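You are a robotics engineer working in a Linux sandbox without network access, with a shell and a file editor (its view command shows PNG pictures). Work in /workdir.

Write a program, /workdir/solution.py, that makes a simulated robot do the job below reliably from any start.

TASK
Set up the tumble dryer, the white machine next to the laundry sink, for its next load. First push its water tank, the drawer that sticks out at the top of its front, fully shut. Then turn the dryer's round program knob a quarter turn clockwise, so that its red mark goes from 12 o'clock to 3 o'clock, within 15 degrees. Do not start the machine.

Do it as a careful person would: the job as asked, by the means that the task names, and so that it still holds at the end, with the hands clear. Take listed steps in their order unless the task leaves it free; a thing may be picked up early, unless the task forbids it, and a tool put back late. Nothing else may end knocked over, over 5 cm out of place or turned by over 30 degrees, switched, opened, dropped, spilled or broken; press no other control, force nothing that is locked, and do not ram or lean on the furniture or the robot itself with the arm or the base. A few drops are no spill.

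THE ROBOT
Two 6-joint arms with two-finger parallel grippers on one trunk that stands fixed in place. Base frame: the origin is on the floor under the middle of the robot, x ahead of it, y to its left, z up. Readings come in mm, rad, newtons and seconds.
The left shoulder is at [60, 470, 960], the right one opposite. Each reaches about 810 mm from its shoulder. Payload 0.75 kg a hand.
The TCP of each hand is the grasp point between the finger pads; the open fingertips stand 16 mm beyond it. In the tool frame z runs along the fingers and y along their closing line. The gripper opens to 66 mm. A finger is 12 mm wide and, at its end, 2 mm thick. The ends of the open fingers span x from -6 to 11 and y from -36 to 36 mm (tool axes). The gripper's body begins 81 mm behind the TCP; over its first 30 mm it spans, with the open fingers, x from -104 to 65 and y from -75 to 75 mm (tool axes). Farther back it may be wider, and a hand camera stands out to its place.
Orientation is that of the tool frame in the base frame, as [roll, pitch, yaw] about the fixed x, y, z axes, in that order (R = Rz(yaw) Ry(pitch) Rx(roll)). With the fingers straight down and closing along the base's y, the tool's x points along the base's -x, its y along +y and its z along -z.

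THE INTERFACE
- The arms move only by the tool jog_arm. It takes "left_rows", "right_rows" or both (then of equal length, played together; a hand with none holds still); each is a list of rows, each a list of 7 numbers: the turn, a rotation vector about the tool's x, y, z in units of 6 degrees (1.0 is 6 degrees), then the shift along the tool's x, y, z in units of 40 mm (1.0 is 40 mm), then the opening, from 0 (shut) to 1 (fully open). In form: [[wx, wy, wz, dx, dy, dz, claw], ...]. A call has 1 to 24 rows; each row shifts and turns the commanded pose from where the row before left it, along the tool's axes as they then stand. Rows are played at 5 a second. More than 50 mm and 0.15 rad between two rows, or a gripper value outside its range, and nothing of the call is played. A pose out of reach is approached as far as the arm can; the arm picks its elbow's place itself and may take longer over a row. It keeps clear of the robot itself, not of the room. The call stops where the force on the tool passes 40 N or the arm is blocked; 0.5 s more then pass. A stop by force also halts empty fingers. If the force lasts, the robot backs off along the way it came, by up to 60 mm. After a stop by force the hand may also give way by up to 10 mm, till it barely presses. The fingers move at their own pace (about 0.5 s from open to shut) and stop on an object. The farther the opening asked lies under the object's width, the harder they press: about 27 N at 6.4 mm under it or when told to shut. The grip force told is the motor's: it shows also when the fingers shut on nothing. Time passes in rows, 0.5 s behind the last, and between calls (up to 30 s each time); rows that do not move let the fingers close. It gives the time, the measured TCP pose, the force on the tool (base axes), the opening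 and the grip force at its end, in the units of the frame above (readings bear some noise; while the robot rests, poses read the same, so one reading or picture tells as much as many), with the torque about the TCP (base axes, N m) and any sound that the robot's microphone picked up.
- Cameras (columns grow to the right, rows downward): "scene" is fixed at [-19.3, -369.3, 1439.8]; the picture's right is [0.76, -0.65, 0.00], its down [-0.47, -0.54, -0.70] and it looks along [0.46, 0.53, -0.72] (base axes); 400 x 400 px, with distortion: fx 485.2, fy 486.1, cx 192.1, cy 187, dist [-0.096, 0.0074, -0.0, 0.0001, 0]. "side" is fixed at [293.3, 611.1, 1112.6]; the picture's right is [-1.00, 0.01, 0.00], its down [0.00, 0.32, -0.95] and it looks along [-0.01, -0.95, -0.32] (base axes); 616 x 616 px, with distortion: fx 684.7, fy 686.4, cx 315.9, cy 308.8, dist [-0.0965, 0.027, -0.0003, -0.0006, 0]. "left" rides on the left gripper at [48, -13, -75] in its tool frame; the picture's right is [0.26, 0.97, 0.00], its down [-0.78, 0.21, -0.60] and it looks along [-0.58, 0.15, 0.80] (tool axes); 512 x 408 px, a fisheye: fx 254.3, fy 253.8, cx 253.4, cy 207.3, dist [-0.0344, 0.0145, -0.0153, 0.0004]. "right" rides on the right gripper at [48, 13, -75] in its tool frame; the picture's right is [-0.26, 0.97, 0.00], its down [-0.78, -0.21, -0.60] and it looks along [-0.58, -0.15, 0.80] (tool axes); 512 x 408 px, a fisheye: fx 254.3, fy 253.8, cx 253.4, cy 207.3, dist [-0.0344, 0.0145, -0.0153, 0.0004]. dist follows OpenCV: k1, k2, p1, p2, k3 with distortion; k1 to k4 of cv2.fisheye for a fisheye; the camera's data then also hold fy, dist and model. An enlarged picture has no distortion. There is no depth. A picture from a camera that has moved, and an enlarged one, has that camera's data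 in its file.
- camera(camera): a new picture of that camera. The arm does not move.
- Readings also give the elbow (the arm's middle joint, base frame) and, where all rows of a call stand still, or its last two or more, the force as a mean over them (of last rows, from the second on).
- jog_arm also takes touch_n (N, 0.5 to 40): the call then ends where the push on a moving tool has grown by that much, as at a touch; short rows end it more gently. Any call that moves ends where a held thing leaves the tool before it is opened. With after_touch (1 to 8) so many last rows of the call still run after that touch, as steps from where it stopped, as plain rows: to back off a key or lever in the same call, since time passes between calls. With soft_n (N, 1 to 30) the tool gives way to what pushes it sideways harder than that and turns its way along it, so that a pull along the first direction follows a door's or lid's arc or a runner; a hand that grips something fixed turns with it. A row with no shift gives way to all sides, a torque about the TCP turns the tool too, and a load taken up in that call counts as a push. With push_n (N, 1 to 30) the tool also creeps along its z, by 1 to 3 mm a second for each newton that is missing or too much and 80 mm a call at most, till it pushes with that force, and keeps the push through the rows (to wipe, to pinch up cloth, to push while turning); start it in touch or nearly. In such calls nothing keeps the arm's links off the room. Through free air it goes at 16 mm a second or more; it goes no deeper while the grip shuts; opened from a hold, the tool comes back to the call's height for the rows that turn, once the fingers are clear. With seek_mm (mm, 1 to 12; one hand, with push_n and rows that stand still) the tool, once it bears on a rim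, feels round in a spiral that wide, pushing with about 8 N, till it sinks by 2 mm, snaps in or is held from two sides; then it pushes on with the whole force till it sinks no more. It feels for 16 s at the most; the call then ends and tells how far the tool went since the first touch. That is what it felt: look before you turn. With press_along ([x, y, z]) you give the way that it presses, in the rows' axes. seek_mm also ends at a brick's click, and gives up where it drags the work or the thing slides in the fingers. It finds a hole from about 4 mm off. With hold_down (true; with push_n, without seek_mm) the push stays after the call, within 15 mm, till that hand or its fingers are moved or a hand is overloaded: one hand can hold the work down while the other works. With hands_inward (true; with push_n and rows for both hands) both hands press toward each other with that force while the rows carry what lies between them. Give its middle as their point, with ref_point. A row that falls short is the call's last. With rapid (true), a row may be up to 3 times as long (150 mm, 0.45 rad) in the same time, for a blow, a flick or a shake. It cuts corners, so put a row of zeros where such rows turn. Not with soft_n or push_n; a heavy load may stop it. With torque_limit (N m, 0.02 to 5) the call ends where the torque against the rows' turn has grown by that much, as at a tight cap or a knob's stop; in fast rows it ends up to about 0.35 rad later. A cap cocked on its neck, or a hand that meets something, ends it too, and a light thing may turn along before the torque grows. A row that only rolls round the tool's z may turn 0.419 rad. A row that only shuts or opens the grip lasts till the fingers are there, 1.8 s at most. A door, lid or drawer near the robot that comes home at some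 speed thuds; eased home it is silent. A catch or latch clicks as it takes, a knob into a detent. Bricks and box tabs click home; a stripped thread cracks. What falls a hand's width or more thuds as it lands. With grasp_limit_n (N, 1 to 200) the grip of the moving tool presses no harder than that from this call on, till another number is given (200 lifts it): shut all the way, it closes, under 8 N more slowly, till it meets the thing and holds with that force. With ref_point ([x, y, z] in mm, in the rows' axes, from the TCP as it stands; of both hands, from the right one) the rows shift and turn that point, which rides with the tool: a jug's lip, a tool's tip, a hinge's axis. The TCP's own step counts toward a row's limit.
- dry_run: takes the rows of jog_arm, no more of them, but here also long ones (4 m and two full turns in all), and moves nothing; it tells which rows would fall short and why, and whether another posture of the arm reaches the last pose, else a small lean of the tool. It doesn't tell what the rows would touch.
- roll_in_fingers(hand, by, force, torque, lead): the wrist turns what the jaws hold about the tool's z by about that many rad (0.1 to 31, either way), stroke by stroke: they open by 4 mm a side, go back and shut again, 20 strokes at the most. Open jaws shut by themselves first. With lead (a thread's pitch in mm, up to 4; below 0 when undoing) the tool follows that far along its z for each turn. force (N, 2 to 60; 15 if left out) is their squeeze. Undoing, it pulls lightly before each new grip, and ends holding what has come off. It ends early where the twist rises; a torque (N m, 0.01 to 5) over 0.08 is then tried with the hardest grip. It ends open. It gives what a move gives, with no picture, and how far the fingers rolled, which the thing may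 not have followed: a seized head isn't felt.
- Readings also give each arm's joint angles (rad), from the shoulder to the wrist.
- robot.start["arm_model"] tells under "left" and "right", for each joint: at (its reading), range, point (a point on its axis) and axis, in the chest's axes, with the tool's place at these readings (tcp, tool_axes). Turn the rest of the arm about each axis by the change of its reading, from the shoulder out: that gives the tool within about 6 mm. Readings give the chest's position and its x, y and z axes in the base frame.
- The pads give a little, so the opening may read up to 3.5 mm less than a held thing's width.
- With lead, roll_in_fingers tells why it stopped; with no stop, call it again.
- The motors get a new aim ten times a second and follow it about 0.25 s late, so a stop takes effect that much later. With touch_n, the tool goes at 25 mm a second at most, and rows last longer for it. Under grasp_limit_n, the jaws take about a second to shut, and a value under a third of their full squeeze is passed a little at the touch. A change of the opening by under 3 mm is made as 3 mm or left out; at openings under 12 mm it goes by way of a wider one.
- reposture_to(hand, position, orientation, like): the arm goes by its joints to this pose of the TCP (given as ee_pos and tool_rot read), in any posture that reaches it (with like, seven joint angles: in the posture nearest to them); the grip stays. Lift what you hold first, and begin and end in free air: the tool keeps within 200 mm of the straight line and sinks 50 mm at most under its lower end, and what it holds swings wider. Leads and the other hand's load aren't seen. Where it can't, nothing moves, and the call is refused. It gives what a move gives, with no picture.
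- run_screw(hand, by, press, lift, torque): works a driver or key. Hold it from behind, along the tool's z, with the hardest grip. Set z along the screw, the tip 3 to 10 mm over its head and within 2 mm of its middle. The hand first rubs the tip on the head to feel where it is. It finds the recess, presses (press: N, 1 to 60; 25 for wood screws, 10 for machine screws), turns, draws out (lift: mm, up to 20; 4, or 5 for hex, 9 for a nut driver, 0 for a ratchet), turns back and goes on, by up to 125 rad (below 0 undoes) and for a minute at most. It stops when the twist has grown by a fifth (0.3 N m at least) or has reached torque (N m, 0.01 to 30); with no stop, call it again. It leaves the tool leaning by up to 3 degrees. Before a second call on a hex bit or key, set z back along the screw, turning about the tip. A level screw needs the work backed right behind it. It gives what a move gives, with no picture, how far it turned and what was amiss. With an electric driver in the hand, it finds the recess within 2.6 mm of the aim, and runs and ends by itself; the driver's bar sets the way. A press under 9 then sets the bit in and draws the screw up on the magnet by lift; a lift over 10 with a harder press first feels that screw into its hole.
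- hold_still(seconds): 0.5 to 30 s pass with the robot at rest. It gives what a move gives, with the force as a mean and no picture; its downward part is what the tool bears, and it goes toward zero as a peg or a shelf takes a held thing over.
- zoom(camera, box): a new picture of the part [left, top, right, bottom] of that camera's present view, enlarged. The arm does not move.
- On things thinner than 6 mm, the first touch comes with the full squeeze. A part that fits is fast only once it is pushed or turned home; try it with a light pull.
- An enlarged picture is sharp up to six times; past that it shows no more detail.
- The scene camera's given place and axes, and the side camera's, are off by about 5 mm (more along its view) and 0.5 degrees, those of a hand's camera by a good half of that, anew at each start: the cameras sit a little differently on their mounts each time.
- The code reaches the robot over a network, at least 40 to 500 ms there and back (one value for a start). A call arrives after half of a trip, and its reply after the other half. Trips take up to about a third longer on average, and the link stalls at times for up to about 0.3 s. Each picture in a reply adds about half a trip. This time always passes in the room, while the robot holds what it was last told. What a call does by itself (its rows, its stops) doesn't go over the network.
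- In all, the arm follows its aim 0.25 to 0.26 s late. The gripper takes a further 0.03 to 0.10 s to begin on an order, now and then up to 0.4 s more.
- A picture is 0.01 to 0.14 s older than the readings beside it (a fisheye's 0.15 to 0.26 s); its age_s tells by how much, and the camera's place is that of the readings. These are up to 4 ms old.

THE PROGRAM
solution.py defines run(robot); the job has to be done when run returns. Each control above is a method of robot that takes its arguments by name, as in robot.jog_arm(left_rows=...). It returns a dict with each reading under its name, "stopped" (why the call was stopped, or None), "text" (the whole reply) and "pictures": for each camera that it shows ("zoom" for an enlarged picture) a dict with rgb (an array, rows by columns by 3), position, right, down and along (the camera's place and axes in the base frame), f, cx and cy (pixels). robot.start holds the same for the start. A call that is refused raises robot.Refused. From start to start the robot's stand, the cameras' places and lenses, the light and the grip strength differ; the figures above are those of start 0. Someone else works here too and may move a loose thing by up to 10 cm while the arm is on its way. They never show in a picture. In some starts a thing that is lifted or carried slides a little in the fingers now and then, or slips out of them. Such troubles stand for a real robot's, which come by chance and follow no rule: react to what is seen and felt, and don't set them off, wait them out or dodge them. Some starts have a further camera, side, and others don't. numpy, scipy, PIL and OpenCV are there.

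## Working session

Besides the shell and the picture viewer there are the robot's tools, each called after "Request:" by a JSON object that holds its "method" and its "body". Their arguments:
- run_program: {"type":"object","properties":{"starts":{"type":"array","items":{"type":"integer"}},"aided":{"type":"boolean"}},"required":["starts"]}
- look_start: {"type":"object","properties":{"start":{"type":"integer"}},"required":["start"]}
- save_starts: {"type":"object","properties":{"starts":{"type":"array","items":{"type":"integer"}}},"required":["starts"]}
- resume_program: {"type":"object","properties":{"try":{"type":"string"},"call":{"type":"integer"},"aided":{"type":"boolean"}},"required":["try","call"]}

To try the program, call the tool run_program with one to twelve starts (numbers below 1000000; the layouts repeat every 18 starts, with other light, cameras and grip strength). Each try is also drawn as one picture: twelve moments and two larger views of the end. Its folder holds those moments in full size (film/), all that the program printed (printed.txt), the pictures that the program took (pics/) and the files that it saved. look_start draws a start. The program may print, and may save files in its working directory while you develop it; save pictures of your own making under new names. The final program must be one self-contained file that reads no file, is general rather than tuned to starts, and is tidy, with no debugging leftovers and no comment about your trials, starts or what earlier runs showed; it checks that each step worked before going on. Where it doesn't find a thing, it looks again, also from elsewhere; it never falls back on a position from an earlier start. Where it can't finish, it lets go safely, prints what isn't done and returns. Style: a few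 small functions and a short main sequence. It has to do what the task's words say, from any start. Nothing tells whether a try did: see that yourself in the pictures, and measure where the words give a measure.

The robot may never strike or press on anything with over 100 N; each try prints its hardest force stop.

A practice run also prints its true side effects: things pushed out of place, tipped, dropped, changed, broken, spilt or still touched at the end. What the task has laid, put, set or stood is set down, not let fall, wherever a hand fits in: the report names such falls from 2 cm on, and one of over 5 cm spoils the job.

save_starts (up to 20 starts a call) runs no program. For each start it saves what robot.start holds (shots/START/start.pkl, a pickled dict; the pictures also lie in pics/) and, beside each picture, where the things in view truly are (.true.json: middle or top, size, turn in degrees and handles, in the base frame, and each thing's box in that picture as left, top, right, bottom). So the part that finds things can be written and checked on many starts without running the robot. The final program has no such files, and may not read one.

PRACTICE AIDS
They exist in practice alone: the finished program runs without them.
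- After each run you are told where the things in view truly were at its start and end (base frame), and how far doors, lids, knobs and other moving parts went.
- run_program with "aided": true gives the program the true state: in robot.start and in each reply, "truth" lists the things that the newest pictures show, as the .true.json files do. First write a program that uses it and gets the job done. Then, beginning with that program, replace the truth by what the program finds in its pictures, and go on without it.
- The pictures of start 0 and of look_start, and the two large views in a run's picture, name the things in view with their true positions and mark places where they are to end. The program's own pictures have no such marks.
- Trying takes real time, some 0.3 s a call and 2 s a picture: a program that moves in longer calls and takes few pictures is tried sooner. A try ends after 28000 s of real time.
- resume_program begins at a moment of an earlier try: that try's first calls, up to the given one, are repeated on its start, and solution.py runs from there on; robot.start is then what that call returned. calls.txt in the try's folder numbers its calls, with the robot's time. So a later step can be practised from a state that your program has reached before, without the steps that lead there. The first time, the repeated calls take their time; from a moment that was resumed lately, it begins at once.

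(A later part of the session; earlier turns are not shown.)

Request:
{"method": "run_program", "body": {"starts": [0,8,14], "aided": true}}

```text
start 0: the program ran to its end; ended at 66 s after 38 calls; force stops 0; side effects: none; picture: runs/005_start0/film.png
truly, at the start (base frame, mm): tumble dryer water tank middle [453.0, 28.0, 768.0], slid to 120.0 (shut 0.0, open 200.0); tumble dryer program dial middle [479.0, -157.0, 776.0], turned to -0.0 degrees (shut 0.0, open 315.0); lint brush middle [503.0, -360.0, 864.0], turned -90.0 degrees; first yellow clothespin arm middle [543.0, -189.0, 855.0], turned to -0.0 degrees (shut 0.0, open 19.0); clothespin middle [553.0, -185.0, 855.0], turned 11.0 degrees; tumble dryer power button middle [477.0, -312.0, 760.0], slid to -0.0 (shut 0.0, open 2.0); first red clothespin arm middle [621.0, -210.0, 855.0], turned to -0.0 degrees (shut 0.0, open 19.0); clothespin middle [623.0, -200.0, 855.0], turned 66.0 degrees; tumble dryer start button middle [471.0, -417.0, 760.0], slid to -0.0 (shut 0.0, open 2.0); washing machine start button middle [529.0, 195.0, 760.0], slid to -0.0 (shut 0.0, open 2.0); laundry pod middle [641.0, 221.0, 863.0], turned -94.0 degrees; clothespin middle [706.0, -226.0, 855.0], turned 121.0 degrees; first blue clothespin arm middle [712.0, -234.0, 855.0], turned to -0.0 degrees (shut 0.0, open 19.0); laundry pod middle [644.0, 265.0, 863.0], turned -102.0 degrees; laundry pod middle [685.0, 219.0, 863.0], turned -102.0 degrees; washcloth middle [694.0, -27.0, 853.0], its own corners [[579.0, 83.0, 853.0], [582.0, -135.0, 853.0], [802.0, -133.0, 853.0], [799.0, 85.0, 853.0]], 100% lying open
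truly, at the end (base frame, mm): tumble dryer water tank middle [573.0, 21.0, 768.0], slid to -0.0 (shut 0.0, open 200.0); tumble dryer program dial middle [479.0, -157.0, 776.0], turned to 89.8 degrees (shut 0.0, open 315.0); first yellow clothespin arm middle [543.0, -189.0, 855.0], turned to -0.0 degrees (shut 0.0, open 19.0); clothespin middle [553.0, -185.0, 855.0], turned 11.0 degrees; tumble dryer power button middle [477.0, -312.0, 760.0], slid to -0.0 (shut 0.0, open 2.0); lint brush middle [503.0, -360.0, 864.0], turned -90.0 degrees; first red clothespin arm middle [621.0, -210.0, 855.0], turned to -0.0 degrees (shut 0.0, open 19.0); clothespin middle [623.0, -200.0, 855.0], turned 66.0 degrees; tumble dryer start button middle [471.0, -417.0, 760.0], slid to -0.0 (shut 0.0, open 2.0); clothespin middle [706.0, -226.0, 855.0], turned 121.0 degrees; washcloth middle [694.0, -27.0, 853.0], its own corners [[579.0, 83.0, 853.0], [582.0, -135.0, 853.0], [802.0, -133.0, 853.0], [799.0, 85.0, 853.0]], 100% lying open; first blue clothespin arm middle [712.0, -234.0, 855.0], turned to -0.0 degrees (shut 0.0, open 19.0); washing machine start button middle [529.0, 195.0, 760.0], slid to -0.0 (shut 0.0, open 2.0); washing machine power button middle [536.0, 300.0, 760.0], slid to -0.0 (shut 0.0, open 2.0); laundry pod middle [641.0, 221.0, 863.0], turned -94.0 degrees; tumble dryer door middle [486.0, -165.0, 442.0], turned to 0.0 degrees (shut 0.0, open 130.0)
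truly, parts that move: tumble dryer water tank slides from 0 (shut) to 200 (open) mm: 120 at the start, -0 to 120 on the way, -0 at the end; tumble dryer program dial turns from 0 (shut) to 315 (open) degrees: -0 at the start, -0 to 91.7 on the way, 89.8 at the end; first yellow clothespin arm turns from 0 (shut) to 19 (open) degrees: -0 at the start, -0 to -0 on the way, -0 at the end; tumble dryer power button slides from 0 (shut) to 2 (open) mm: -0 at the start, -0 to -0 on the way, -0 at the end; first red clothespin arm turns from 0 (shut) to 19 (open) degrees: -0 at the start, -0 to -0 on the way, -0 at the end; tumble dryer start button slides from 0 (shut) to 2 (open) mm: -0 at the start, -0 to -0 on the way, -0 at the end; washing machine start button slides from 0 (shut) to 2 (open) mm: -0 at the start, -0 to -0 on the way, -0 at the end; first blue clothespin arm turns from 0 (shut) to 19 (open) degrees: -0 at the start, -0 to -0 on the way, -0 at the end
[-0.8 -0.4  1.6]
  # t=40.8 right n=7 p=[457.3, -136.1, 782.1] F=[-6.5, -8.6, 10.2] q7=2.41 op=66.0 g=0.0 
  # pic 6 [('water tank', -0.0), ('program dial', -0.0)]
   fingers [-0.5  2.3 -0.7] 1.0
   fit 0.99 0.78 137
right tips [-9.1  0.7  3.7] z axis [-0.5 -0.3] dryer [ 481.1 -137.9  774.2] [-0.3  2.3  1.3]
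      miss [-3.6 -0.9  0.9]
  # t=42.7 right n=3 p=[456.3, -136.4, 777.7] F=[-5.1, -8.3, 10.7] q7=2.414 op=66.0 g=0.1 
  # pic 7 [('water tank', -0.0), ('program dial', -0.0)]
   fingers [-0.7  2.1 -0.9] 1.0
   fit 1.0 0.8 136
right tips [-9.8  0.7 -0.9] z axis [ 0.3 -0.1] dryer [ 481.1 -138.1  774.5] [-0.1  2.1  1. ]
      miss [0.5 1.  0.2]
  # t=47.9 right n=20 p=[460.5, -135.3, 774.3] F=[-5.5, -6.4, 9.3] q7=0.845 op=66.0 g=0.0 
  # pic 8 [('water tank', -0.0), ('program dial', -0.0)]
   fingers [-0.4  2.1 -0.9] 0.85
   fit 0.74 0.82 120
right tips [-5.7  0.9 -0.6] z axis [1.3 0.2] dryer [ 481.3 -139.1  775.5] [ 1.2  2.5 -0.4]
      miss [-1.   0.1  0.3]
  # t=49.9 right n=3 p=[460.7, -135.0, 774.7] F=[-4.0, -2.5, 5.6] q7=0.845 op=50.8 g=27.2 
grip 50.8
  # pic 9 [('water tank', -0.0), ('program dial', -0.0)]
  # t=52.9 right n=9 p=[460.6, -134.7, 776.5] F=[-2.4, -1.1, 3.1] q7=1.368 op=50.8 g=28.0 
  # pic 10 [('water tank', -0.0), ('program dial', 29.9)]
  # t=55.9 right n=9 p=[460.5, -135.3, 778.2] F=[-2.1, 3.3, -0.3] q7=1.904 op=50.8 g=26.9 ['heard: click']
  # pic 11 [('water tank', -0.0), ('program dial', 60.9)]
  # t=58.9 right n=9 p=[460.7, -136.8, 779.3] F=[-2.2, 7.3, -1.5] q7=2.44 op=50.8 g=27.1 ['heard: click']
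  # pic 12 [('water tank', -0.0), ('program dial', 91.7)]
  # t=60.7 right n=3 p=[460.7, -136.2, 775.6] F=[2.5, 5.2, -3.7] q7=2.457 op=65.8 g=0.1 
  # pic 13 [('water tank', -0.0), ('program dial', 89.8)]
   fingers [-0.3  2.2 -0.8] 1.0
   fit 0.99 0.77 138
right tips [-5.3  1.1 -2.3] z axis [-0.1 -0.1] dryer [ 480.9 -138.3  773.9] [-0.1  2.   1. ]
  # t=63.6 right n=8 p=[434.7, -141.9, 773.6] F=[6.1, 8.7, -13.0] q7=2.325 op=65.8 g=0.0 
  # pic 14 [('water tank', -0.0), ('program dial', 89.8)]
   fingers [-0.5  2.7 -0.9] 0.98
   fit 1.0 0.8 183
right tips [-34.4  -5.3 -12.4] z axis [  0.9 -22.3] dryer [ 481.8 -138.4  776.1] [ 0.4  1.3 -0.8]
  # t=65.8 right n=5 p=[399.6, -138.8, 809.3] F=[3.2, 4.8, -9.2] q7=2.217 op=65.8 g=0.0 
  # pic 15 [('water tank', -0.0), ('program dial', 89.8)]
   fingers [-0.2  2.2 -0.7] 1.0
   fit 1.0 0.94 254
right tips [-73.8  -1.8  17.5] z axis [ -0.6 -33.3] dryer [ 483.  -137.9  778.6] [ 0.7  1.2 -0.4]

start 8: the program ran to its end; ended at 70 s after 38 calls; force stops 0; side effects: none; picture: runs/005_start8/film.png
truly, at the start (base frame, mm): tumble dryer water tank middle [395.0, 30.0, 768.0], slid to 120.0 (shut 0.0, open 200.0); tumble dryer program dial middle [429.0, -154.0, 776.0], turned to -0.0 degrees (shut 0.0, open 315.0); lint brush middle [462.0, -356.0, 864.0], turned -87.0 degrees; first yellow clothespin arm middle [495.0, -183.0, 855.0], turned to -0.0 degrees (shut 0.0, open 19.0); clothespin middle [504.0, -179.0, 855.0], turned 14.0 degrees; first red clothespin arm middle [573.0, -200.0, 855.0], turned to -0.0 degrees (shut 0.0, open 19.0); clothespin middle [575.0, -190.0, 855.0], turned 69.0 degrees; tumble dryer power button middle [434.0, -309.0, 760.0], slid to -0.0 (shut 0.0, open 2.0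); clothespin middle [658.0, -213.0, 855.0], turned 124.0 degrees; first blue clothespin arm middle [665.0, -220.0, 855.0], turned to -0.0 degrees (shut 0.0, open 19.0); tumble dryer start button middle [432.0, -414.0, 760.0], slid to -0.0 (shut 0.0, open 2.0); lint screen middle [750.0, -355.0, 930.0], turned -91.0 degrees; washing machine start button middle [463.0, 200.0, 760.0], slid to -0.0 (shut 0.0, open 2.0); laundry pod middle [574.0, 231.0, 863.0], turned -91.0 degrees; washcloth middle [638.0, -15.0, 853.0], its own corners [[518.0, 90.0, 853.0], [531.0, -128.0, 853.0], [751.0, -115.0, 853.0], [738.0, 102.0, 853.0]], 100% lying open; laundry pod middle [575.0, 275.0, 863.0], turned -99.0 degrees
truly, at the end (base frame, mm): tumble dryer water tank middle [515.0, 28.0, 768.0], slid to -0.0 (shut 0.0, open 200.0); tumble dryer program dial middle [429.0, -154.0, 776.0], turned to 90.0 degrees (shut 0.0, open 315.0); first yellow clothespin arm middle [495.0, -183.0, 855.0], turned to -0.0 degrees (shut 0.0, open 19.0); clothespin middle [504.0, -179.0, 855.0], turned 14.0 degrees; tumble dryer power button middle [434.0, -309.0, 760.0], slid to -0.0 (shut 0.0, open 2.0); lint brush middle [462.0, -356.0, 864.0], turned -87.0 degrees; first red clothespin arm middle [573.0, -200.0, 855.0], turned to -0.0 degrees (shut 0.0, open 19.0); clothespin middle [575.0, -190.0, 855.0], turned 69.0 degrees; tumble dryer start button middle [432.0, -414.0, 760.0], slid to -0.0 (shut 0.0, open 2.0); washing machine start button middle [463.0, 200.0, 760.0], slid to -0.0 (shut 0.0, open 2.0); washing machine power button middle [465.0, 305.0, 760.0], slid to -0.0 (shut 0.0, open 2.0); laundry pod middle [574.0, 231.0, 863.0], turned -91.0 degrees; clothespin middle [658.0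, -213.0, 855.0], turned 124.0 degrees; laundry pod middle [575.0, 275.0, 863.0], turned -99.0 degrees; first blue clothespin arm middle [665.0, -220.0, 855.0], turned to -0.0 degrees (shut 0.0, open 19.0); washcloth middle [638.0, -15.0, 853.0], its own corners [[518.0, 90.0, 853.0], [531.0, -128.0, 853.0], [751.0, -115.0, 853.0], [738.0, 102.0, 853.0]], 100% lying open
truly, parts that move: tumble dryer water tank slides from 0 (shut) to 200 (open) mm: 120 at the start, -0 to 120 on the way, -0 at the end; tumble dryer program dial turns from 0 (shut) to 315 (open) degrees: -0 at the start, -0 to 92 on the way, 90 at the end; first yellow clothespin arm turns from 0 (shut) to 19 (open) degrees: -0 at the start, -0 to -0 on the way, -0 at the end; first red clothespin arm turns from 0 (shut) to 19 (open) degrees: -0 at the start, -0 to -0 on the way, -0 at the end; tumble dryer power button slides from 0 (shut) to 2 (open) mm: -0 at the start, -0 to -0 on the way, -0 at the end; first blue clothespin arm turns from 0 (shut) to 19 (open) degrees: -0 at the start, -0 to -0 on the way, -0 at the end; tumble dryer start button slides from 0 (shut) to 2 (open) mm: -0 at the start, -0 to -0 on the way, -0 at the end; washing machine start button slides from 0 (shut) to 2 (open) mm: -0 at the start, -0 to -0 on the way, -0 at the end
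7  3.7 -5.2]
      miss [-1.   0.8  0.7]
  # t=42.5 right n=7 p=[413.1, -158.8, 776.2] F=[-4.4, -7.8, 9.6] q7=2.524 op=66.0 g=0.1 
  # pic 6 [('water tank', -0.0), ('program dial', -0.0)]
   fingers [0.2 1.5 1.5] 1.0
   fit 1.0 0.77 144
right tips [-11.    1.2  -0.3] z axis [-2.9 -1. ] dryer [ 438.6 -163.   771.6] [ 4.8  2.5 -2.4]
      miss [-0.2  1.2 -1. ]
  # t=47.8 right n=20 p=[419.7, -155.2, 774.5] F=[0.3, 4.3, 2.6] q7=0.993 op=66.0 g=0.0 
  # pic 7 [('water tank', -0.0), ('program dial', -0.0)]
   fingers [0.4 1.6 1.9] 0.84
   fit 0.83 0.87 117
right tips [-5.1  4.8  2. ] z axis [0.8 0.7] dryer [ 439.3 -164.   772.5] [ 6.1  2.5 -3.5]
      miss [-3.5 -3.8  0.9]
  # t=49.8 right n=3 p=[419.1, -159.4, 771.8] F=[2.1, 3.6, 0.9] q7=0.997 op=66.0 g=0.0 
  # pic 8 [('water tank', -0.0), ('program dial', -0.0)]
   fingers [0.2 1.5 1.9] 0.84
   fit 0.85 0.88 121
right tips [-5.3  0.5 -0.6] z axis [0.4 0.2] dryer [ 439.2 -164.4  772.7] [ 6.1  2.4 -3.6]
      miss [-0.7  0.3  0.7]
  # t=52.0 right n=3 p=[419.4, -159.0, 772.6] F=[3.3, 8.2, 1.3] q7=1.0 op=51.0 g=22.9 
grip 51.0
  # pic 9 [('water tank', -0.0), ('program dial', 0.0)]
  # t=55.1 right n=9 p=[419.6, -158.7, 774.5] F=[2.3, 4.4, 2.6] q7=1.529 op=51.0 g=22.8 
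  # pic 10 [('water tank', -0.0), ('program dial', 30.3)]
  # t=58.3 right n=9 p=[419.7, -159.5, 776.2] F=[3.0, 3.4, 3.4] q7=2.068 op=51.0 g=23.4 ['heard: click']
  # pic 11 [('water tank', -0.0), ('program dial', 61.4)]
  # t=61.4 right n=9 p=[419.4, -161.1, 777.5] F=[4.4, 4.1, 1.9] q7=2.609 op=51.0 g=23.0 ['heard: click']
  # pic 12 [('water tank', -0.0), ('program dial', 92.0)]
  # t=63.5 right n=3 p=[418.6, -163.7, 775.6] F=[2.2, 3.5, -0.1] q7=2.627 op=66.0 g=0.0 
  # pic 13 [('water tank', -0.0), ('program dial', 90.0)]
   fingers [0.2 1.5 2. ] 1.0
   fit 0.99 0.73 142
right tips [-5.7 -2.5 -0.8] z axis [-0.1  0. ] dryer [ 439.2 -163.3  772.4] [ 4.6  2.4 -3.1]
  # t=66.5 right n=8 p=[392.1, -164.5, 772.4] F=[3.3, 8.3, -12.5] q7=2.498 op=66.0 g=0.1 
  # pic 14 [('water tank', -0.0), ('program dial', 90.0)]
   fingers [0.5 1.6 1.5] 0.98
   fit 1.0 0.73 182
right tips [-34.1  -5.1 -10.8] z axis [  1.3 -22.1] dryer [ 439.  -164.8  772.7] [ 4.9  2.2 -5.3]
  # t=68.9 right n=5 p=[360.3, -161.8, 807.6] F=[5.7, 9.4, -10.9] q7=2.417 op=66.0 g=0.0 
  # pic 15 [('water tank', -0.0), ('program dial', 90.0)]
   fingers [0.3 1.5 1.4] 1.0
   fit 0.92 0.94 253
right tips [-67.4  -4.6  20.2] z axis [  0.3 -32.6] dryer [ 436.6 -162.6  772.4] [ 4.8  2.8 -5.7]

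start 14: the program crashed; ended at 47 s after 22 calls; force stops 0; side effects: none; picture: runs/005_start14/film.png
truly, at the start (base frame, mm): tumble dryer water tank middle [404.0, 94.0, 768.0], slid to 120.0 (shut 0.0, open 200.0); tumble dryer program dial middle [460.0, -84.0, 776.0], turned to -0.0 degrees (shut 0.0, open 315.0); lint brush middle [516.0, -281.0, 864.0], turned -80.0 degrees; washing machine start button middle [452.0, 272.0, 760.0], slid to -0.0 (shut 0.0, open 2.0); first yellow clothespin arm middle [528.0, -105.0, 855.0], turned to -0.0 degrees (shut 0.0, open 19.0); clothespin middle [537.0, -100.0, 855.0], turned 20.0 degrees; laundry pod middle [559.0, 315.0, 863.0], turned -84.0 degrees; tumble dryer power button middle [483.0, -238.0, 760.0], slid to -0.0 (shut 0.0, open 2.0); laundry pod middle [554.0, 359.0, 863.0], turned -92.0 degrees; laundry pod middle [602.0, 320.0, 863.0], turned -92.0 degrees; washing machine power button middle [442.0, 376.0, 760.0], slid to -0.0 (shut 0.0, open 2.0); washcloth middle [651.0, 79.0, 853.0], its own corners [[519.0, 168.0, 853.0], [558.0, -46.0, 853.0], [775.0, -8.0, 853.0], [736.0, 207.0, 853.0]], 100% lying open; first red clothespin arm middle [608.0, -113.0, 855.0], turned to -0.0 degrees (shut 0.0, open 19.0); clothespin middle [609.0, -103.0, 855.0], turned 75.0 degrees; laundry pod middle [598.0, 364.0, 863.0], turned -76.0 degrees; tumble dryer start button middle [494.0, -342.0, 760.0], slid to -0.0 (shut 0.0, open 2.0)
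truly, at the end (base frame, mm): tumble dryer water tank middle [524.0, 106.0, 768.0], slid to -0.0 (shut 0.0, open 200.0); tumble dryer program dial middle [460.0, -84.0, 776.0], turned to -0.0 degrees (shut 0.0, open 315.0); first yellow clothespin arm middle [528.0, -105.0, 855.0], turned to -0.0 degrees (shut 0.0, open 19.0); clothespin middle [537.0, -100.0, 855.0], turned 20.0 degrees; tumble dryer power button middle [483.0, -238.0, 760.0], slid to -0.0 (shut 0.0, open 2.0); first red clothespin arm middle [608.0, -113.0, 855.0], turned to -0.0 degrees (shut 0.0, open 19.0); clothespin middle [609.0, -103.0, 855.0], turned 75.0 degrees; lint brush middle [516.0, -281.0, 864.0], turned -80.0 degrees; clothespin middle [695.0, -116.0, 855.0], turned 130.0 degrees; tumble dryer start button middle [494.0, -342.0, 760.0], slid to -0.0 (shut 0.0, open 2.0); washing machine start button middle [452.0, 272.0, 760.0], slid to -0.0 (shut 0.0, open 2.0); first blue clothespin arm middle [702.0, -122.0, 855.0], turned to -0.0 degrees (shut 0.0, open 19.0); washcloth middle [651.0, 79.0, 853.0], its own corners [[519.0, 168.0, 853.0], [558.0, -46.0, 853.0], [775.0, -8.0, 853.0], [736.0, 207.0, 853.0]], 100% lying open; laundry pod middle [559.0, 315.0, 863.0], turned -84.0 degrees; washing machine power button middle [442.0, 376.0, 760.0], slid to -0.0 (shut 0.0, open 2.0); laundry pod middle [554.0, 359.0, 863.0], turned -92.0 degrees
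truly, parts that move: tumble dryer water tank slides from 0 (shut) to 200 (open) mm: 120 at the start, -0 to 120 on the way, -0 at the end; tumble dryer program dial turns from 0 (shut) to 315 (open) degrees: -0 at the start, -0 to -0 on the way, -0 at the end; washing machine start button slides from 0 (shut) to 2 (open) mm: -0 at the start, -0 to -0 on the way, -0 at the end; first yellow clothespin arm turns from 0 (shut) to 19 (open) degrees: -0 at the start, -0 to -0 on the way, -0 at the end; tumble dryer power button slides from 0 (shut) to 2 (open) mm: -0 at the start, -0 to -0 on the way, -0 at the end; washing machine power button slides from 0 (shut) to 2 (open) mm: -0 at the start, -0 to -0 on the way, -0 at the end; first red clothespin arm turns from 0 (shut) to 19 (open) degrees: -0 at the start, -0 to -0 on the way, -0 at the end; tumble dryer start button slides from 0 (shut) to 2 (open) mm: -0 at the start, -0 to -0 on the way, -0 at the end
 5.0] q7=2.185 op=65.9 g=0.1 
  # pic 3 [('water tank', -0.0), ('program dial', -0.0)]
   fingers [ 3.  -3.7  3.3] 1.0
   guesses [(np.float32(0.86), array([454., -92., 771.])), (np.float32(0.85), array([442., -94., 777.])), (np.float32(0.79), array([466., -89., 762.]))]
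   fit 1.0 1.0 247
right tips [-178.8  -59.9  105.9] z axis [ -3.2 -34.8] dryer [470.  -91.2 772.3] [-1.1  2.5  5.7]
  # t=35.0 right n=10 p=[388.9, -102.8, 802.2] F=[-6.5, -11.4, 6.9] q7=2.11 op=65.9 g=0.0 
  # pic 4 [('water tank', -0.0), ('program dial', -0.0)]
   fingers [ 3.1 -3.7  3.1] 1.0
   fit 1.0 0.95 242
right tips [-73.3  -6.2  13.3] z axis [ -0.4 -33.7] dryer [470.7 -89.9 774.6] [-1.2  1.8  5.6]
  # t=38.4 right n=11 p=[422.2, -92.3, 784.4] F=[-5.5, -10.4, 8.3] q7=2.232 op=65.9 g=0.0 
  # pic 5 [('water tank', -0.0), ('program dial', -0.0)]
   fingers [ 3.  -3.7  3.1] 0.98
   fit 1.0 0.86 166
right tips [-35.8   1.3  -0.8] z axis [  1.1 -20.1] dryer [470.4 -90.5 773.9] [-1.2  3.5  4.9]
      miss [ 0.9  1.7 -1.4]
  # t=41.0 right n=7 p=[446.7, -90.6, 777.2] F=[-5.9, -9.4, 10.5] q7=2.318 op=65.9 g=0.0 
  # pic 6 [('water tank', -0.0), ('program dial', -0.0)]
   fingers [ 2.9 -4.1  3.1] 1.0
   fit 1.0 0.8 137
right tips [-8.9  0.8 -0.4] z axis [-1.  -0.8] dryer [470.5 -90.8 773.2] [-2.4  2.7  5.9]
      miss [0.1 0.9 1.1]
  # t=46.5 right n=21 p=[448.8, -88.4, 775.0] F=[-1.8, -1.9, 6.6] q7=0.752 op=65.9 g=0.1 
  # pic 7 [('water tank', -0.0), ('program dial', -0.0)]
   fingers [ 3.  -4.1  3. ] 0.81
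   fit 0.74 0.61 114
   guesses [(np.float32(-0.0), array([745.,  77., 932.])), (np.float32(0.0), array([728.,  66., 925.])), (np.float32(0.0), array([711.,  56., 918.]))]
   fit 0.6 0.36 255
   fit 0.4 0.28 255
   fit 0.33 0.23 245
   fit 0.5 0.3 248
   fit 0.43 0.32 250
   fit 0.31 0.19 246
   fit 0.4 0.22 240
   fit 0.31 0.26 238
   fit 0.31 0.23 239
Traceback (most recent call last):
  File "solution.py", line 314, in run
    try: _run(rec)
         ~~~~^^^^^
  File "solution.py", line 292, in run
    turn_knob(right)
    ~~~~~~~~~^^^^^^^
  File "solution.py", line 276, in turn_knob
    servo(hand, aim([-6, 0, 0], 0, -115), 6)
    ~~~~~^^^^^^^^^^^^^^^^^^^^^^^^^^^^^^^^^^^
  File "solution.py", line 264, in servo
    raise Unfinished("lost")
<run_path>.Unfinished: lost
```

```bash
cd /workdir && cat dev/main.py && cat dev/wrap.py && ls runs dev
```

```text
"""Shut the tumble dryer's water tank, then turn its program knob from 12 to 3 o'clock.

Each hand fits the edges of the dryer's front to its own camera's picture and moves relative to
what it sees. Poses are 4 x 4 matrices; lengths are in mm and angles in degrees. The dryer's frame
lies at the foot of the knob, with x into the machine, y to the left and z up.
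"""
from itertools import chain

import cv2
import numpy as np
from numpy.linalg import inv, norm
from scipy.ndimage import gaussian_filter1d, map_coordinates
from scipy.spatial.transform import Rotation


class Unfinished(Exception):
    """A step of the job could not be done."""


# ---------------------------------------------------------------- geometry

def pose(position, turn=Rotation.identity()):
    matrix = np.eye(4)
    matrix[:3, :3], matrix[:3, 3] = turn.as_matrix(), position
    return matrix


def placed(frame, points):
    return np.asarray(points) @ frame[:3, :3].T + frame[:3, 3]


def aim(position, down, roll=0):
    """Tool pose with the fingertips at position, pointing along x and so many degrees down."""
    return pose(position, Rotation.from_euler("YZ", [90 + down, roll], degrees=True)) @ pose(-TIPS)


def arc(centre, radius, angles):
    """Points on a circle on the dryer's front, by their angle clockwise from 12 o'clock."""
    angles = np.radians(angles)
    return centre + radius * np.c_[0 * angles, -np.sin(angles), np.cos(angles)]


def outline(paths, spacing):
    """Short dashes along paths that run with the dark side on their right, as [start, end] points."""
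    dashes = []
    for path in map(np.array, paths):
        for a, b in zip(path, path[1:]):
            count = max(1, int(norm(b - a) / spacing))
            dashes += [[a + (b - a) * (i + end) / count for end in (0.5, 0.6)] for i in range(count)]
    return np.array(dashes)


TIPS = np.array([3.5, 0, 15])
FINGER = np.array([[-12.9, 36.2, -21], [-0.9, 33.1, 14.8], [9.3, 33.2, 14.9], [14.9, 45.7, -13]])
FINGERS = [FINGER, FINGER[::-1] * [1, -1, 1]]
FINGER_EDGES = outline(FINGERS, 2.5)

KNOB_FACE, KNOB_RADIUS = np.array([-22, 0, 0]), 20.3
KNOB_EDGES = outline([arc(KNOB_FACE, KNOB_RADIUS, np.arange(0, 361, 5))], 5)
FRONT_EDGES = np.concatenate([KNOB_EDGES, outline([
    [[0, 65, -45.6], [0, -285, -45.6]],                                                 # lower seam
    [[0, -285, 49.7], [0, 65, 49.7]],                                                   # upper seam
    [[0, -132, 33.5], [0, -284, 33.5], [0, -284, 3], [0, -132, 3], [0, -132, 33.5]],    # display
    arc([9, -5, -339.7], 234.7, np.arange(-50, 51, 2)),                                 # door seal
], 7)])


# ---------------------------------------------------------------- pictures

def project(picture, points):
    """Pixels of base-frame points in a fisheye or an enlarged picture."""
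    x, y, z = ((points - picture["position"]) @ picture[axis] for axis in ("right", "down", "along"))
    if picture.get("model") == "fisheye":
        radius = np.hypot(x, y) + 1e-9
        angle = np.arctan2(radius, z)
        scale = angle * np.polyval([*picture["dist"][::-1], 1], angle ** 2) / radius
    else:
        scale = 1 / z
    return np.stack([picture["cx"] + picture["f"] * x * scale,
                     picture["cy"] + picture.get("fy", picture["f"]) * y * scale], axis=-1)


def sample(image, pixels):
    return map_coordinates(image.astype(np.float32), [pixels[..., 1], pixels[..., 0]], order=1)


def clear_view(picture, tool):
    """Mask of the pixels that lie within the lens's circle and beside the open fingers."""
    mask = np.zeros(picture["rgb"].shape[:2], np.uint8)
    cv2.circle(mask, (int(picture["cx"]), int(picture["cy"])), int(picture["f"]), 1, -1)
    for finger in FINGERS:
        a, b, c, d = project(picture, placed(tool, finger))
        cv2.fillPoly(mask, [np.int32([b + 9 * (a - b), b, c, c + 9 * (d - c)])], 0)
    return cv2.erode(mask, np.ones((7, 7), np.uint8))


def find_edges(picture, dashes, window):
    """The strongest dark-to-light step across each dash: its pixel, its direction and its strength."""
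    start, end = project(picture, dashes).swapaxes(0, 1)
    across = (end - start)[:, ::-1] * [1, -1] / norm(end - start, axis=1, keepdims=True)
    pixels = start[:, None] + np.arange(-window - 2, window + 2.1, 0.25)[:, None] * across[:, None]
    profiles = np.sqrt(sample(picture["grey"], pixels))
    steps = gaussian_filter1d(profiles, 3, order=1) * 4 * (sample(picture["clear"], pixels) > 0.9)
    rows, best = np.arange(len(dashes)), steps[:, 8:-8].argmax(axis=1) + 8
    return pixels[rows, best], across, steps[rows, best]


def fit(picture, dashes, guess, slack):
    """Move a model until its edges lie on the picture's; slack is how far off (mm, degrees) it may be.

    Gives its pose and, for each dash, whether it is in view and whether it lies on an edge.
    """
    def moved(change):
        return guess @ pose(change[:3], Rotation.from_rotvec(change[3:], degrees=True))

    def gaps(change):
        return ((project(picture, placed(moved(change), dashes[:, 0])) - pixels) * across).sum(axis=1)

    change, stiffness = np.zeros(6), np.diag(np.repeat(slack, 3) ** -2.0)
    for window in (18, 16, 14, 10, 7, 5, 3):
        pixels, across, strength = find_edges(picture, placed(moved(change), dashes), window)
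        slopes = np.array([gaps(change + nudge) - gaps(change) for nudge in 0.01 * np.eye(6)]) / 0.01
        for _ in range(5):
            weighted = slopes * (strength > 0.2) / (1 + (gaps(change) * 5 / window) ** 2)
            change -= np.linalg.solve(weighted @ slopes.T + stiffness, weighted @ gaps(change) + stiffness @ change)
    in_view = sample(picture["clear"], project(picture, placed(moved(change), dashes[:, 0]))) > 0.9
    return moved(change), in_view, in_view & (strength > 0.2) & (np.abs(gaps(change)) < 1.5)


def redness(rgb):
    red, green, blue = np.moveaxis(np.log(cv2.GaussianBlur(np.float32(rgb), (0, 0), 0.8) + 15), -1, 0)
    return red - green - np.abs(green - blue)


def knob_guesses(picture):
    """Dryer poses from the round, dark faces with some red on them ahead of the camera, best first."""
    focal = 200
    left, up = np.meshgrid(np.arange(120, -300, -1), np.arange(80, -220, -1))
    rays = np.stack([np.full_like(left, focal), left, up], axis=-1)
    pixels = project(picture, picture["position"] + rays)
    slope = np.gradient(cv2.GaussianBlur(sample(picture["grey"], pixels), (0, 0), 1))
    slope /= np.hypot(*slope) + 3
    red = np.uint8(sample(redness(picture["rgb"]), pixels) > 0.15)
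    guesses = []
    for radius in np.geomspace(11, 55, 34):
        offsets = np.mgrid[-60:61, -60:61]
        ring = np.exp(-(np.hypot(*offsets) - radius) ** 2)
        score = sum(cv2.filter2D(part, -1, ring * offset / radius / ring.sum()) for part, offset in zip(slope, offsets))
        score *= cv2.dilate(red, np.ones((int(radius) * 2 - 1,) * 2))
        ray = rays.reshape(-1, 3)[score.argmax()]
        guesses.append((score.max(), picture["position"] + ray * KNOB_RADIUS / radius))
    guesses.sort(key=lambda guess: -guess[0])
    print("   guesses", [(round(g[0], 2), g[1].round()) for g in guesses[:3]])  # DEBUG
    for _, face in guesses[:3]:
        for roll in (0, -6, 6):
            yield pose(face - KNOB_FACE, Rotation.from_euler("x", roll, degrees=True))


def locate_dryer(picture, guesses):
    """The first guess, refined, for which both the knob and the front around it fit; else None."""
    knob = slice(len(KNOB_EDGES))
    for guess in guesses:
        dryer, in_view, matched = fit(picture, FRONT_EDGES, guess, (10, 3))
        print("   fit", matched[knob].mean().round(2), (matched.sum() / in_view.sum()).round(2), in_view.sum())  # DEBUG
        if matched[knob].mean() > 0.6 and matched.sum() > 0.65 * in_view.sum():
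            return dryer
    return None


# ---------------------------------------------------------------- arms

class Hand:
    """One arm, its latest readings and where its camera last saw the dryer."""

    def __init__(self, robot, side):
        self.robot, self.side, self.reply = robot, side, robot.start
        self.claw, self.dryer = 1.0, None
        self.mount, self.mount_match = np.zeros(3), 0.7

    @property
    def tool(self):
        turn = Rotation.from_euler("xyz", self.reply[self.side + "_tool_rot"])
        return pose(self.reply[self.side + "_ee_pos"], turn)

    def rows_to(self, target, step):
        change = inv(self.tool) @ target
        shift, turn = change[:3, 3], Rotation.from_matrix(change[:3, :3]).as_rotvec(degrees=True)
        count = int(max(norm(shift) / step, norm(turn) / min(step, 6))) + 1
        return [[*turn / count / 6, *Rotation.from_rotvec(-turn * i / count, degrees=True).apply(shift / count / 40),
                 self.claw] for i in range(count)]

    def move(self, target, step=20, **limits):
        """Go straight to a tool pose and settle there. Gives why the arm stopped early, or None."""
        rows = np.array(self.rows_to(target, step) + [[0] * 6 + [self.claw]] * 2).tolist()
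        for first in range(0, len(rows), 24):
            self.reply = self.robot.jog_arm(**{self.side + "_rows": rows[first:first + 24]}, **limits)
            if self.reply["stopped"]:
                break
        return self.reply["stopped"]

    def grip(self, claw):
        """Open (1) or shut (0) the fingers. Gives the opening that they reach."""
        self.claw = claw
        self.move(self.tool)
        return self.reply[self.side + "_opening"]

    def picture(self):
        """A picture whose camera place is corrected by where it shows the open fingers."""
        picture = dict(self.robot.camera(camera=self.side)["pictures"][self.side])
        picture["grey"] = picture["rgb"] @ [0.1, 0.4, 0.5]
        picture["clear"] = np.ones(picture["rgb"].shape[:2])
        seen, _, matched = fit(picture, FINGER_EDGES, self.tool @ pose(self.mount), (5, 0.1))
        if matched.mean() > self.mount_match:
            self.mount, self.mount_match = (inv(self.tool) @ seen)[:3, 3], matched.mean()
        print("   fingers", (inv(self.tool) @ seen)[:3, 3].round(1), matched.mean().round(2))  # DEBUG
        picture["position"] = picture["position"] - self.tool[:3, :3] @ self.mount
        picture["clear"] = clear_view(picture, self.tool)
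        return picture

    def look(self):
        """Find the dryer in a new picture. Gives the picture, or None if the dryer isn't in it."""
        picture = self.picture()
        dryer = locate_dryer(picture, chain([] if self.dryer is None else [self.dryer], knob_guesses(picture)))
        if dryer is None:
            return None
        self.dryer = dryer
        rel = inv(dryer) @ self.tool  # DEBUG
        print(self.side, "tips", placed(rel, TIPS).round(1), "z axis", np.degrees(rel[1:3, 2]).round(1), "dryer", dryer[:3, 3].round(1), Rotation.from_matrix(dryer[:3, :3]).as_rotvec(degrees=True).round(1))  # DEBUG
        return picture


def survey(hand, y):
    """Look at the dryer's front from above and before it, from other places too if need be."""
    for offset in ([0, 0, 0], [0, -40, 20], [0, 40, 0]):
        hand.move(aim(np.add([300, y, 880], offset), 40))
        picture = hand.look()
        if picture is not None:
            return picture
    raise Unfinished(f"the {hand.side} camera can't find the dryer")


def shut_tank(hand):
    survey(hand, 0)
    out = 120
    tilt = Rotation.align_vectors([[0, 0, 1]], [hand.dryer[:3, 2]])[0]
    dryer = pose(hand.tool[:3, 3], tilt) @ pose(-hand.tool[:3, 3]) @ hand.dryer
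    hand.claw = 0.05
    hand.move(dryer @ aim([-out - 50, 184, 85], 58))
    hand.move(dryer @ aim([-out - 50, 184, 18], 58), 10)
    hand.move(dryer @ aim([-40, 184, 18], 55), 10, touch_n=35)
    hand.move(dryer @ aim([25, 184, 18], 55), 4, touch_n=12)
    print("pushed to", placed(inv(dryer) @ hand.tool, TIPS).round(1))
    hand.robot.camera(camera="left")
    hand.move(dryer @ aim([-60, 184, 35], 55))
    hand.claw = 1
    survey(hand, 0)
    hand.move(aim([300, 200, 960], 70))


def servo(hand, target, tries):
    for _ in range(tries):
        hand.move(hand.dryer @ target, 5)
        if hand.look() is None:
            raise Unfinished("lost")
        miss = placed(inv(hand.dryer @ target) @ hand.tool, TIPS) - TIPS
        print("      miss", miss.round(1))
        if (np.abs(miss) < [1.5, 2.5, 2]).all():
            return


def turn_knob(hand):
    survey(hand, -170)
    hand.move(hand.dryer @ aim([-70, 0, 20], 35, -10)); hand.look()
    servo(hand, aim([-34, 0, 0], 22, -20), 3)
    servo(hand, aim([-10, 0, 0], 0, -25), 3)
    servo(hand, aim([-6, 0, 0], 0, -115), 6)
    print("grip", hand.grip(0))
    hand.robot.camera(camera="right")
    here = hand.tool @ pose(TIPS)
    for a in (31, 62, 93):
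        hand.move(hand.tool @ pose(TIPS, Rotation.from_euler("z", 31, degrees=True)) @ pose(-TIPS), 5)
        hand.robot.camera(camera="right")
    hand.grip(1); hand.look()
    hand.move(hand.dryer @ aim([-34, 0, 0], 22, -20), 5); hand.look()
    hand.move(hand.dryer @ aim([-70, 0, 20], 35, -10)); hand.look()


def run(robot):
    left, right = Hand(robot, "left"), Hand(robot, "right")
    right.move(aim([300, -230, 950], 70))
    shut_tank(left)
    turn_knob(right)


import pickle as _pk
_run = run
class _Rec:
    def __init__(s, robot): s._r = robot; s.start = robot.start; s.Refused = robot.Refused; s.log = []; s.last = robot.start
    def __getattr__(s, name):
        f = getattr(s._r, name)
        def call(**kw):
            r = f(**kw)
            if name == 'jog_arm':
                s.last = r; h = 'left' if 'left_rows' in kw else 'right'
                extra = [l for l in r['text'].split('\n') if not l.startswith(('left', 'right', 'chest', 'time', 'stops so'))]
                print(f"  # t={r['time']} {h} n={len(kw[h+'_rows'])} p={r[h+'_ee_pos']} F={r[h+'_contact_force']} q7={r[h+'_joint angles'][6]} op={r[h+'_opening']} g={r[h+'_grip_force']}", extra or '')
            if name in ('camera', 'zoom'):
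                s.log.append((name, kw, r, {k: v for k, v in s.last.items() if k != 'pictures'}))
                print('  # pic', len(s.log) - 1, [(t['name'][13:], t['now']) for t in r.get('truth', []) if 'tank' in t['name'] or 'dryer program' in t['name']])
            return r
        return call
def run(robot):
    rec = _Rec(robot)
    try: _run(rec)
    finally: _pk.dump(rec.log, open('log.pkl', 'wb'))
dev:
ba.pkl
ba.py
base.py
e1.py
e2.py
fing.py
kin.py
main.py
mont.py
rect.py
t1.py
t2.py
t3.py
t4.py
viz.py
wrap.py

runs:
002_start8
003_start0
005_start0
005_start14
005_start8
```

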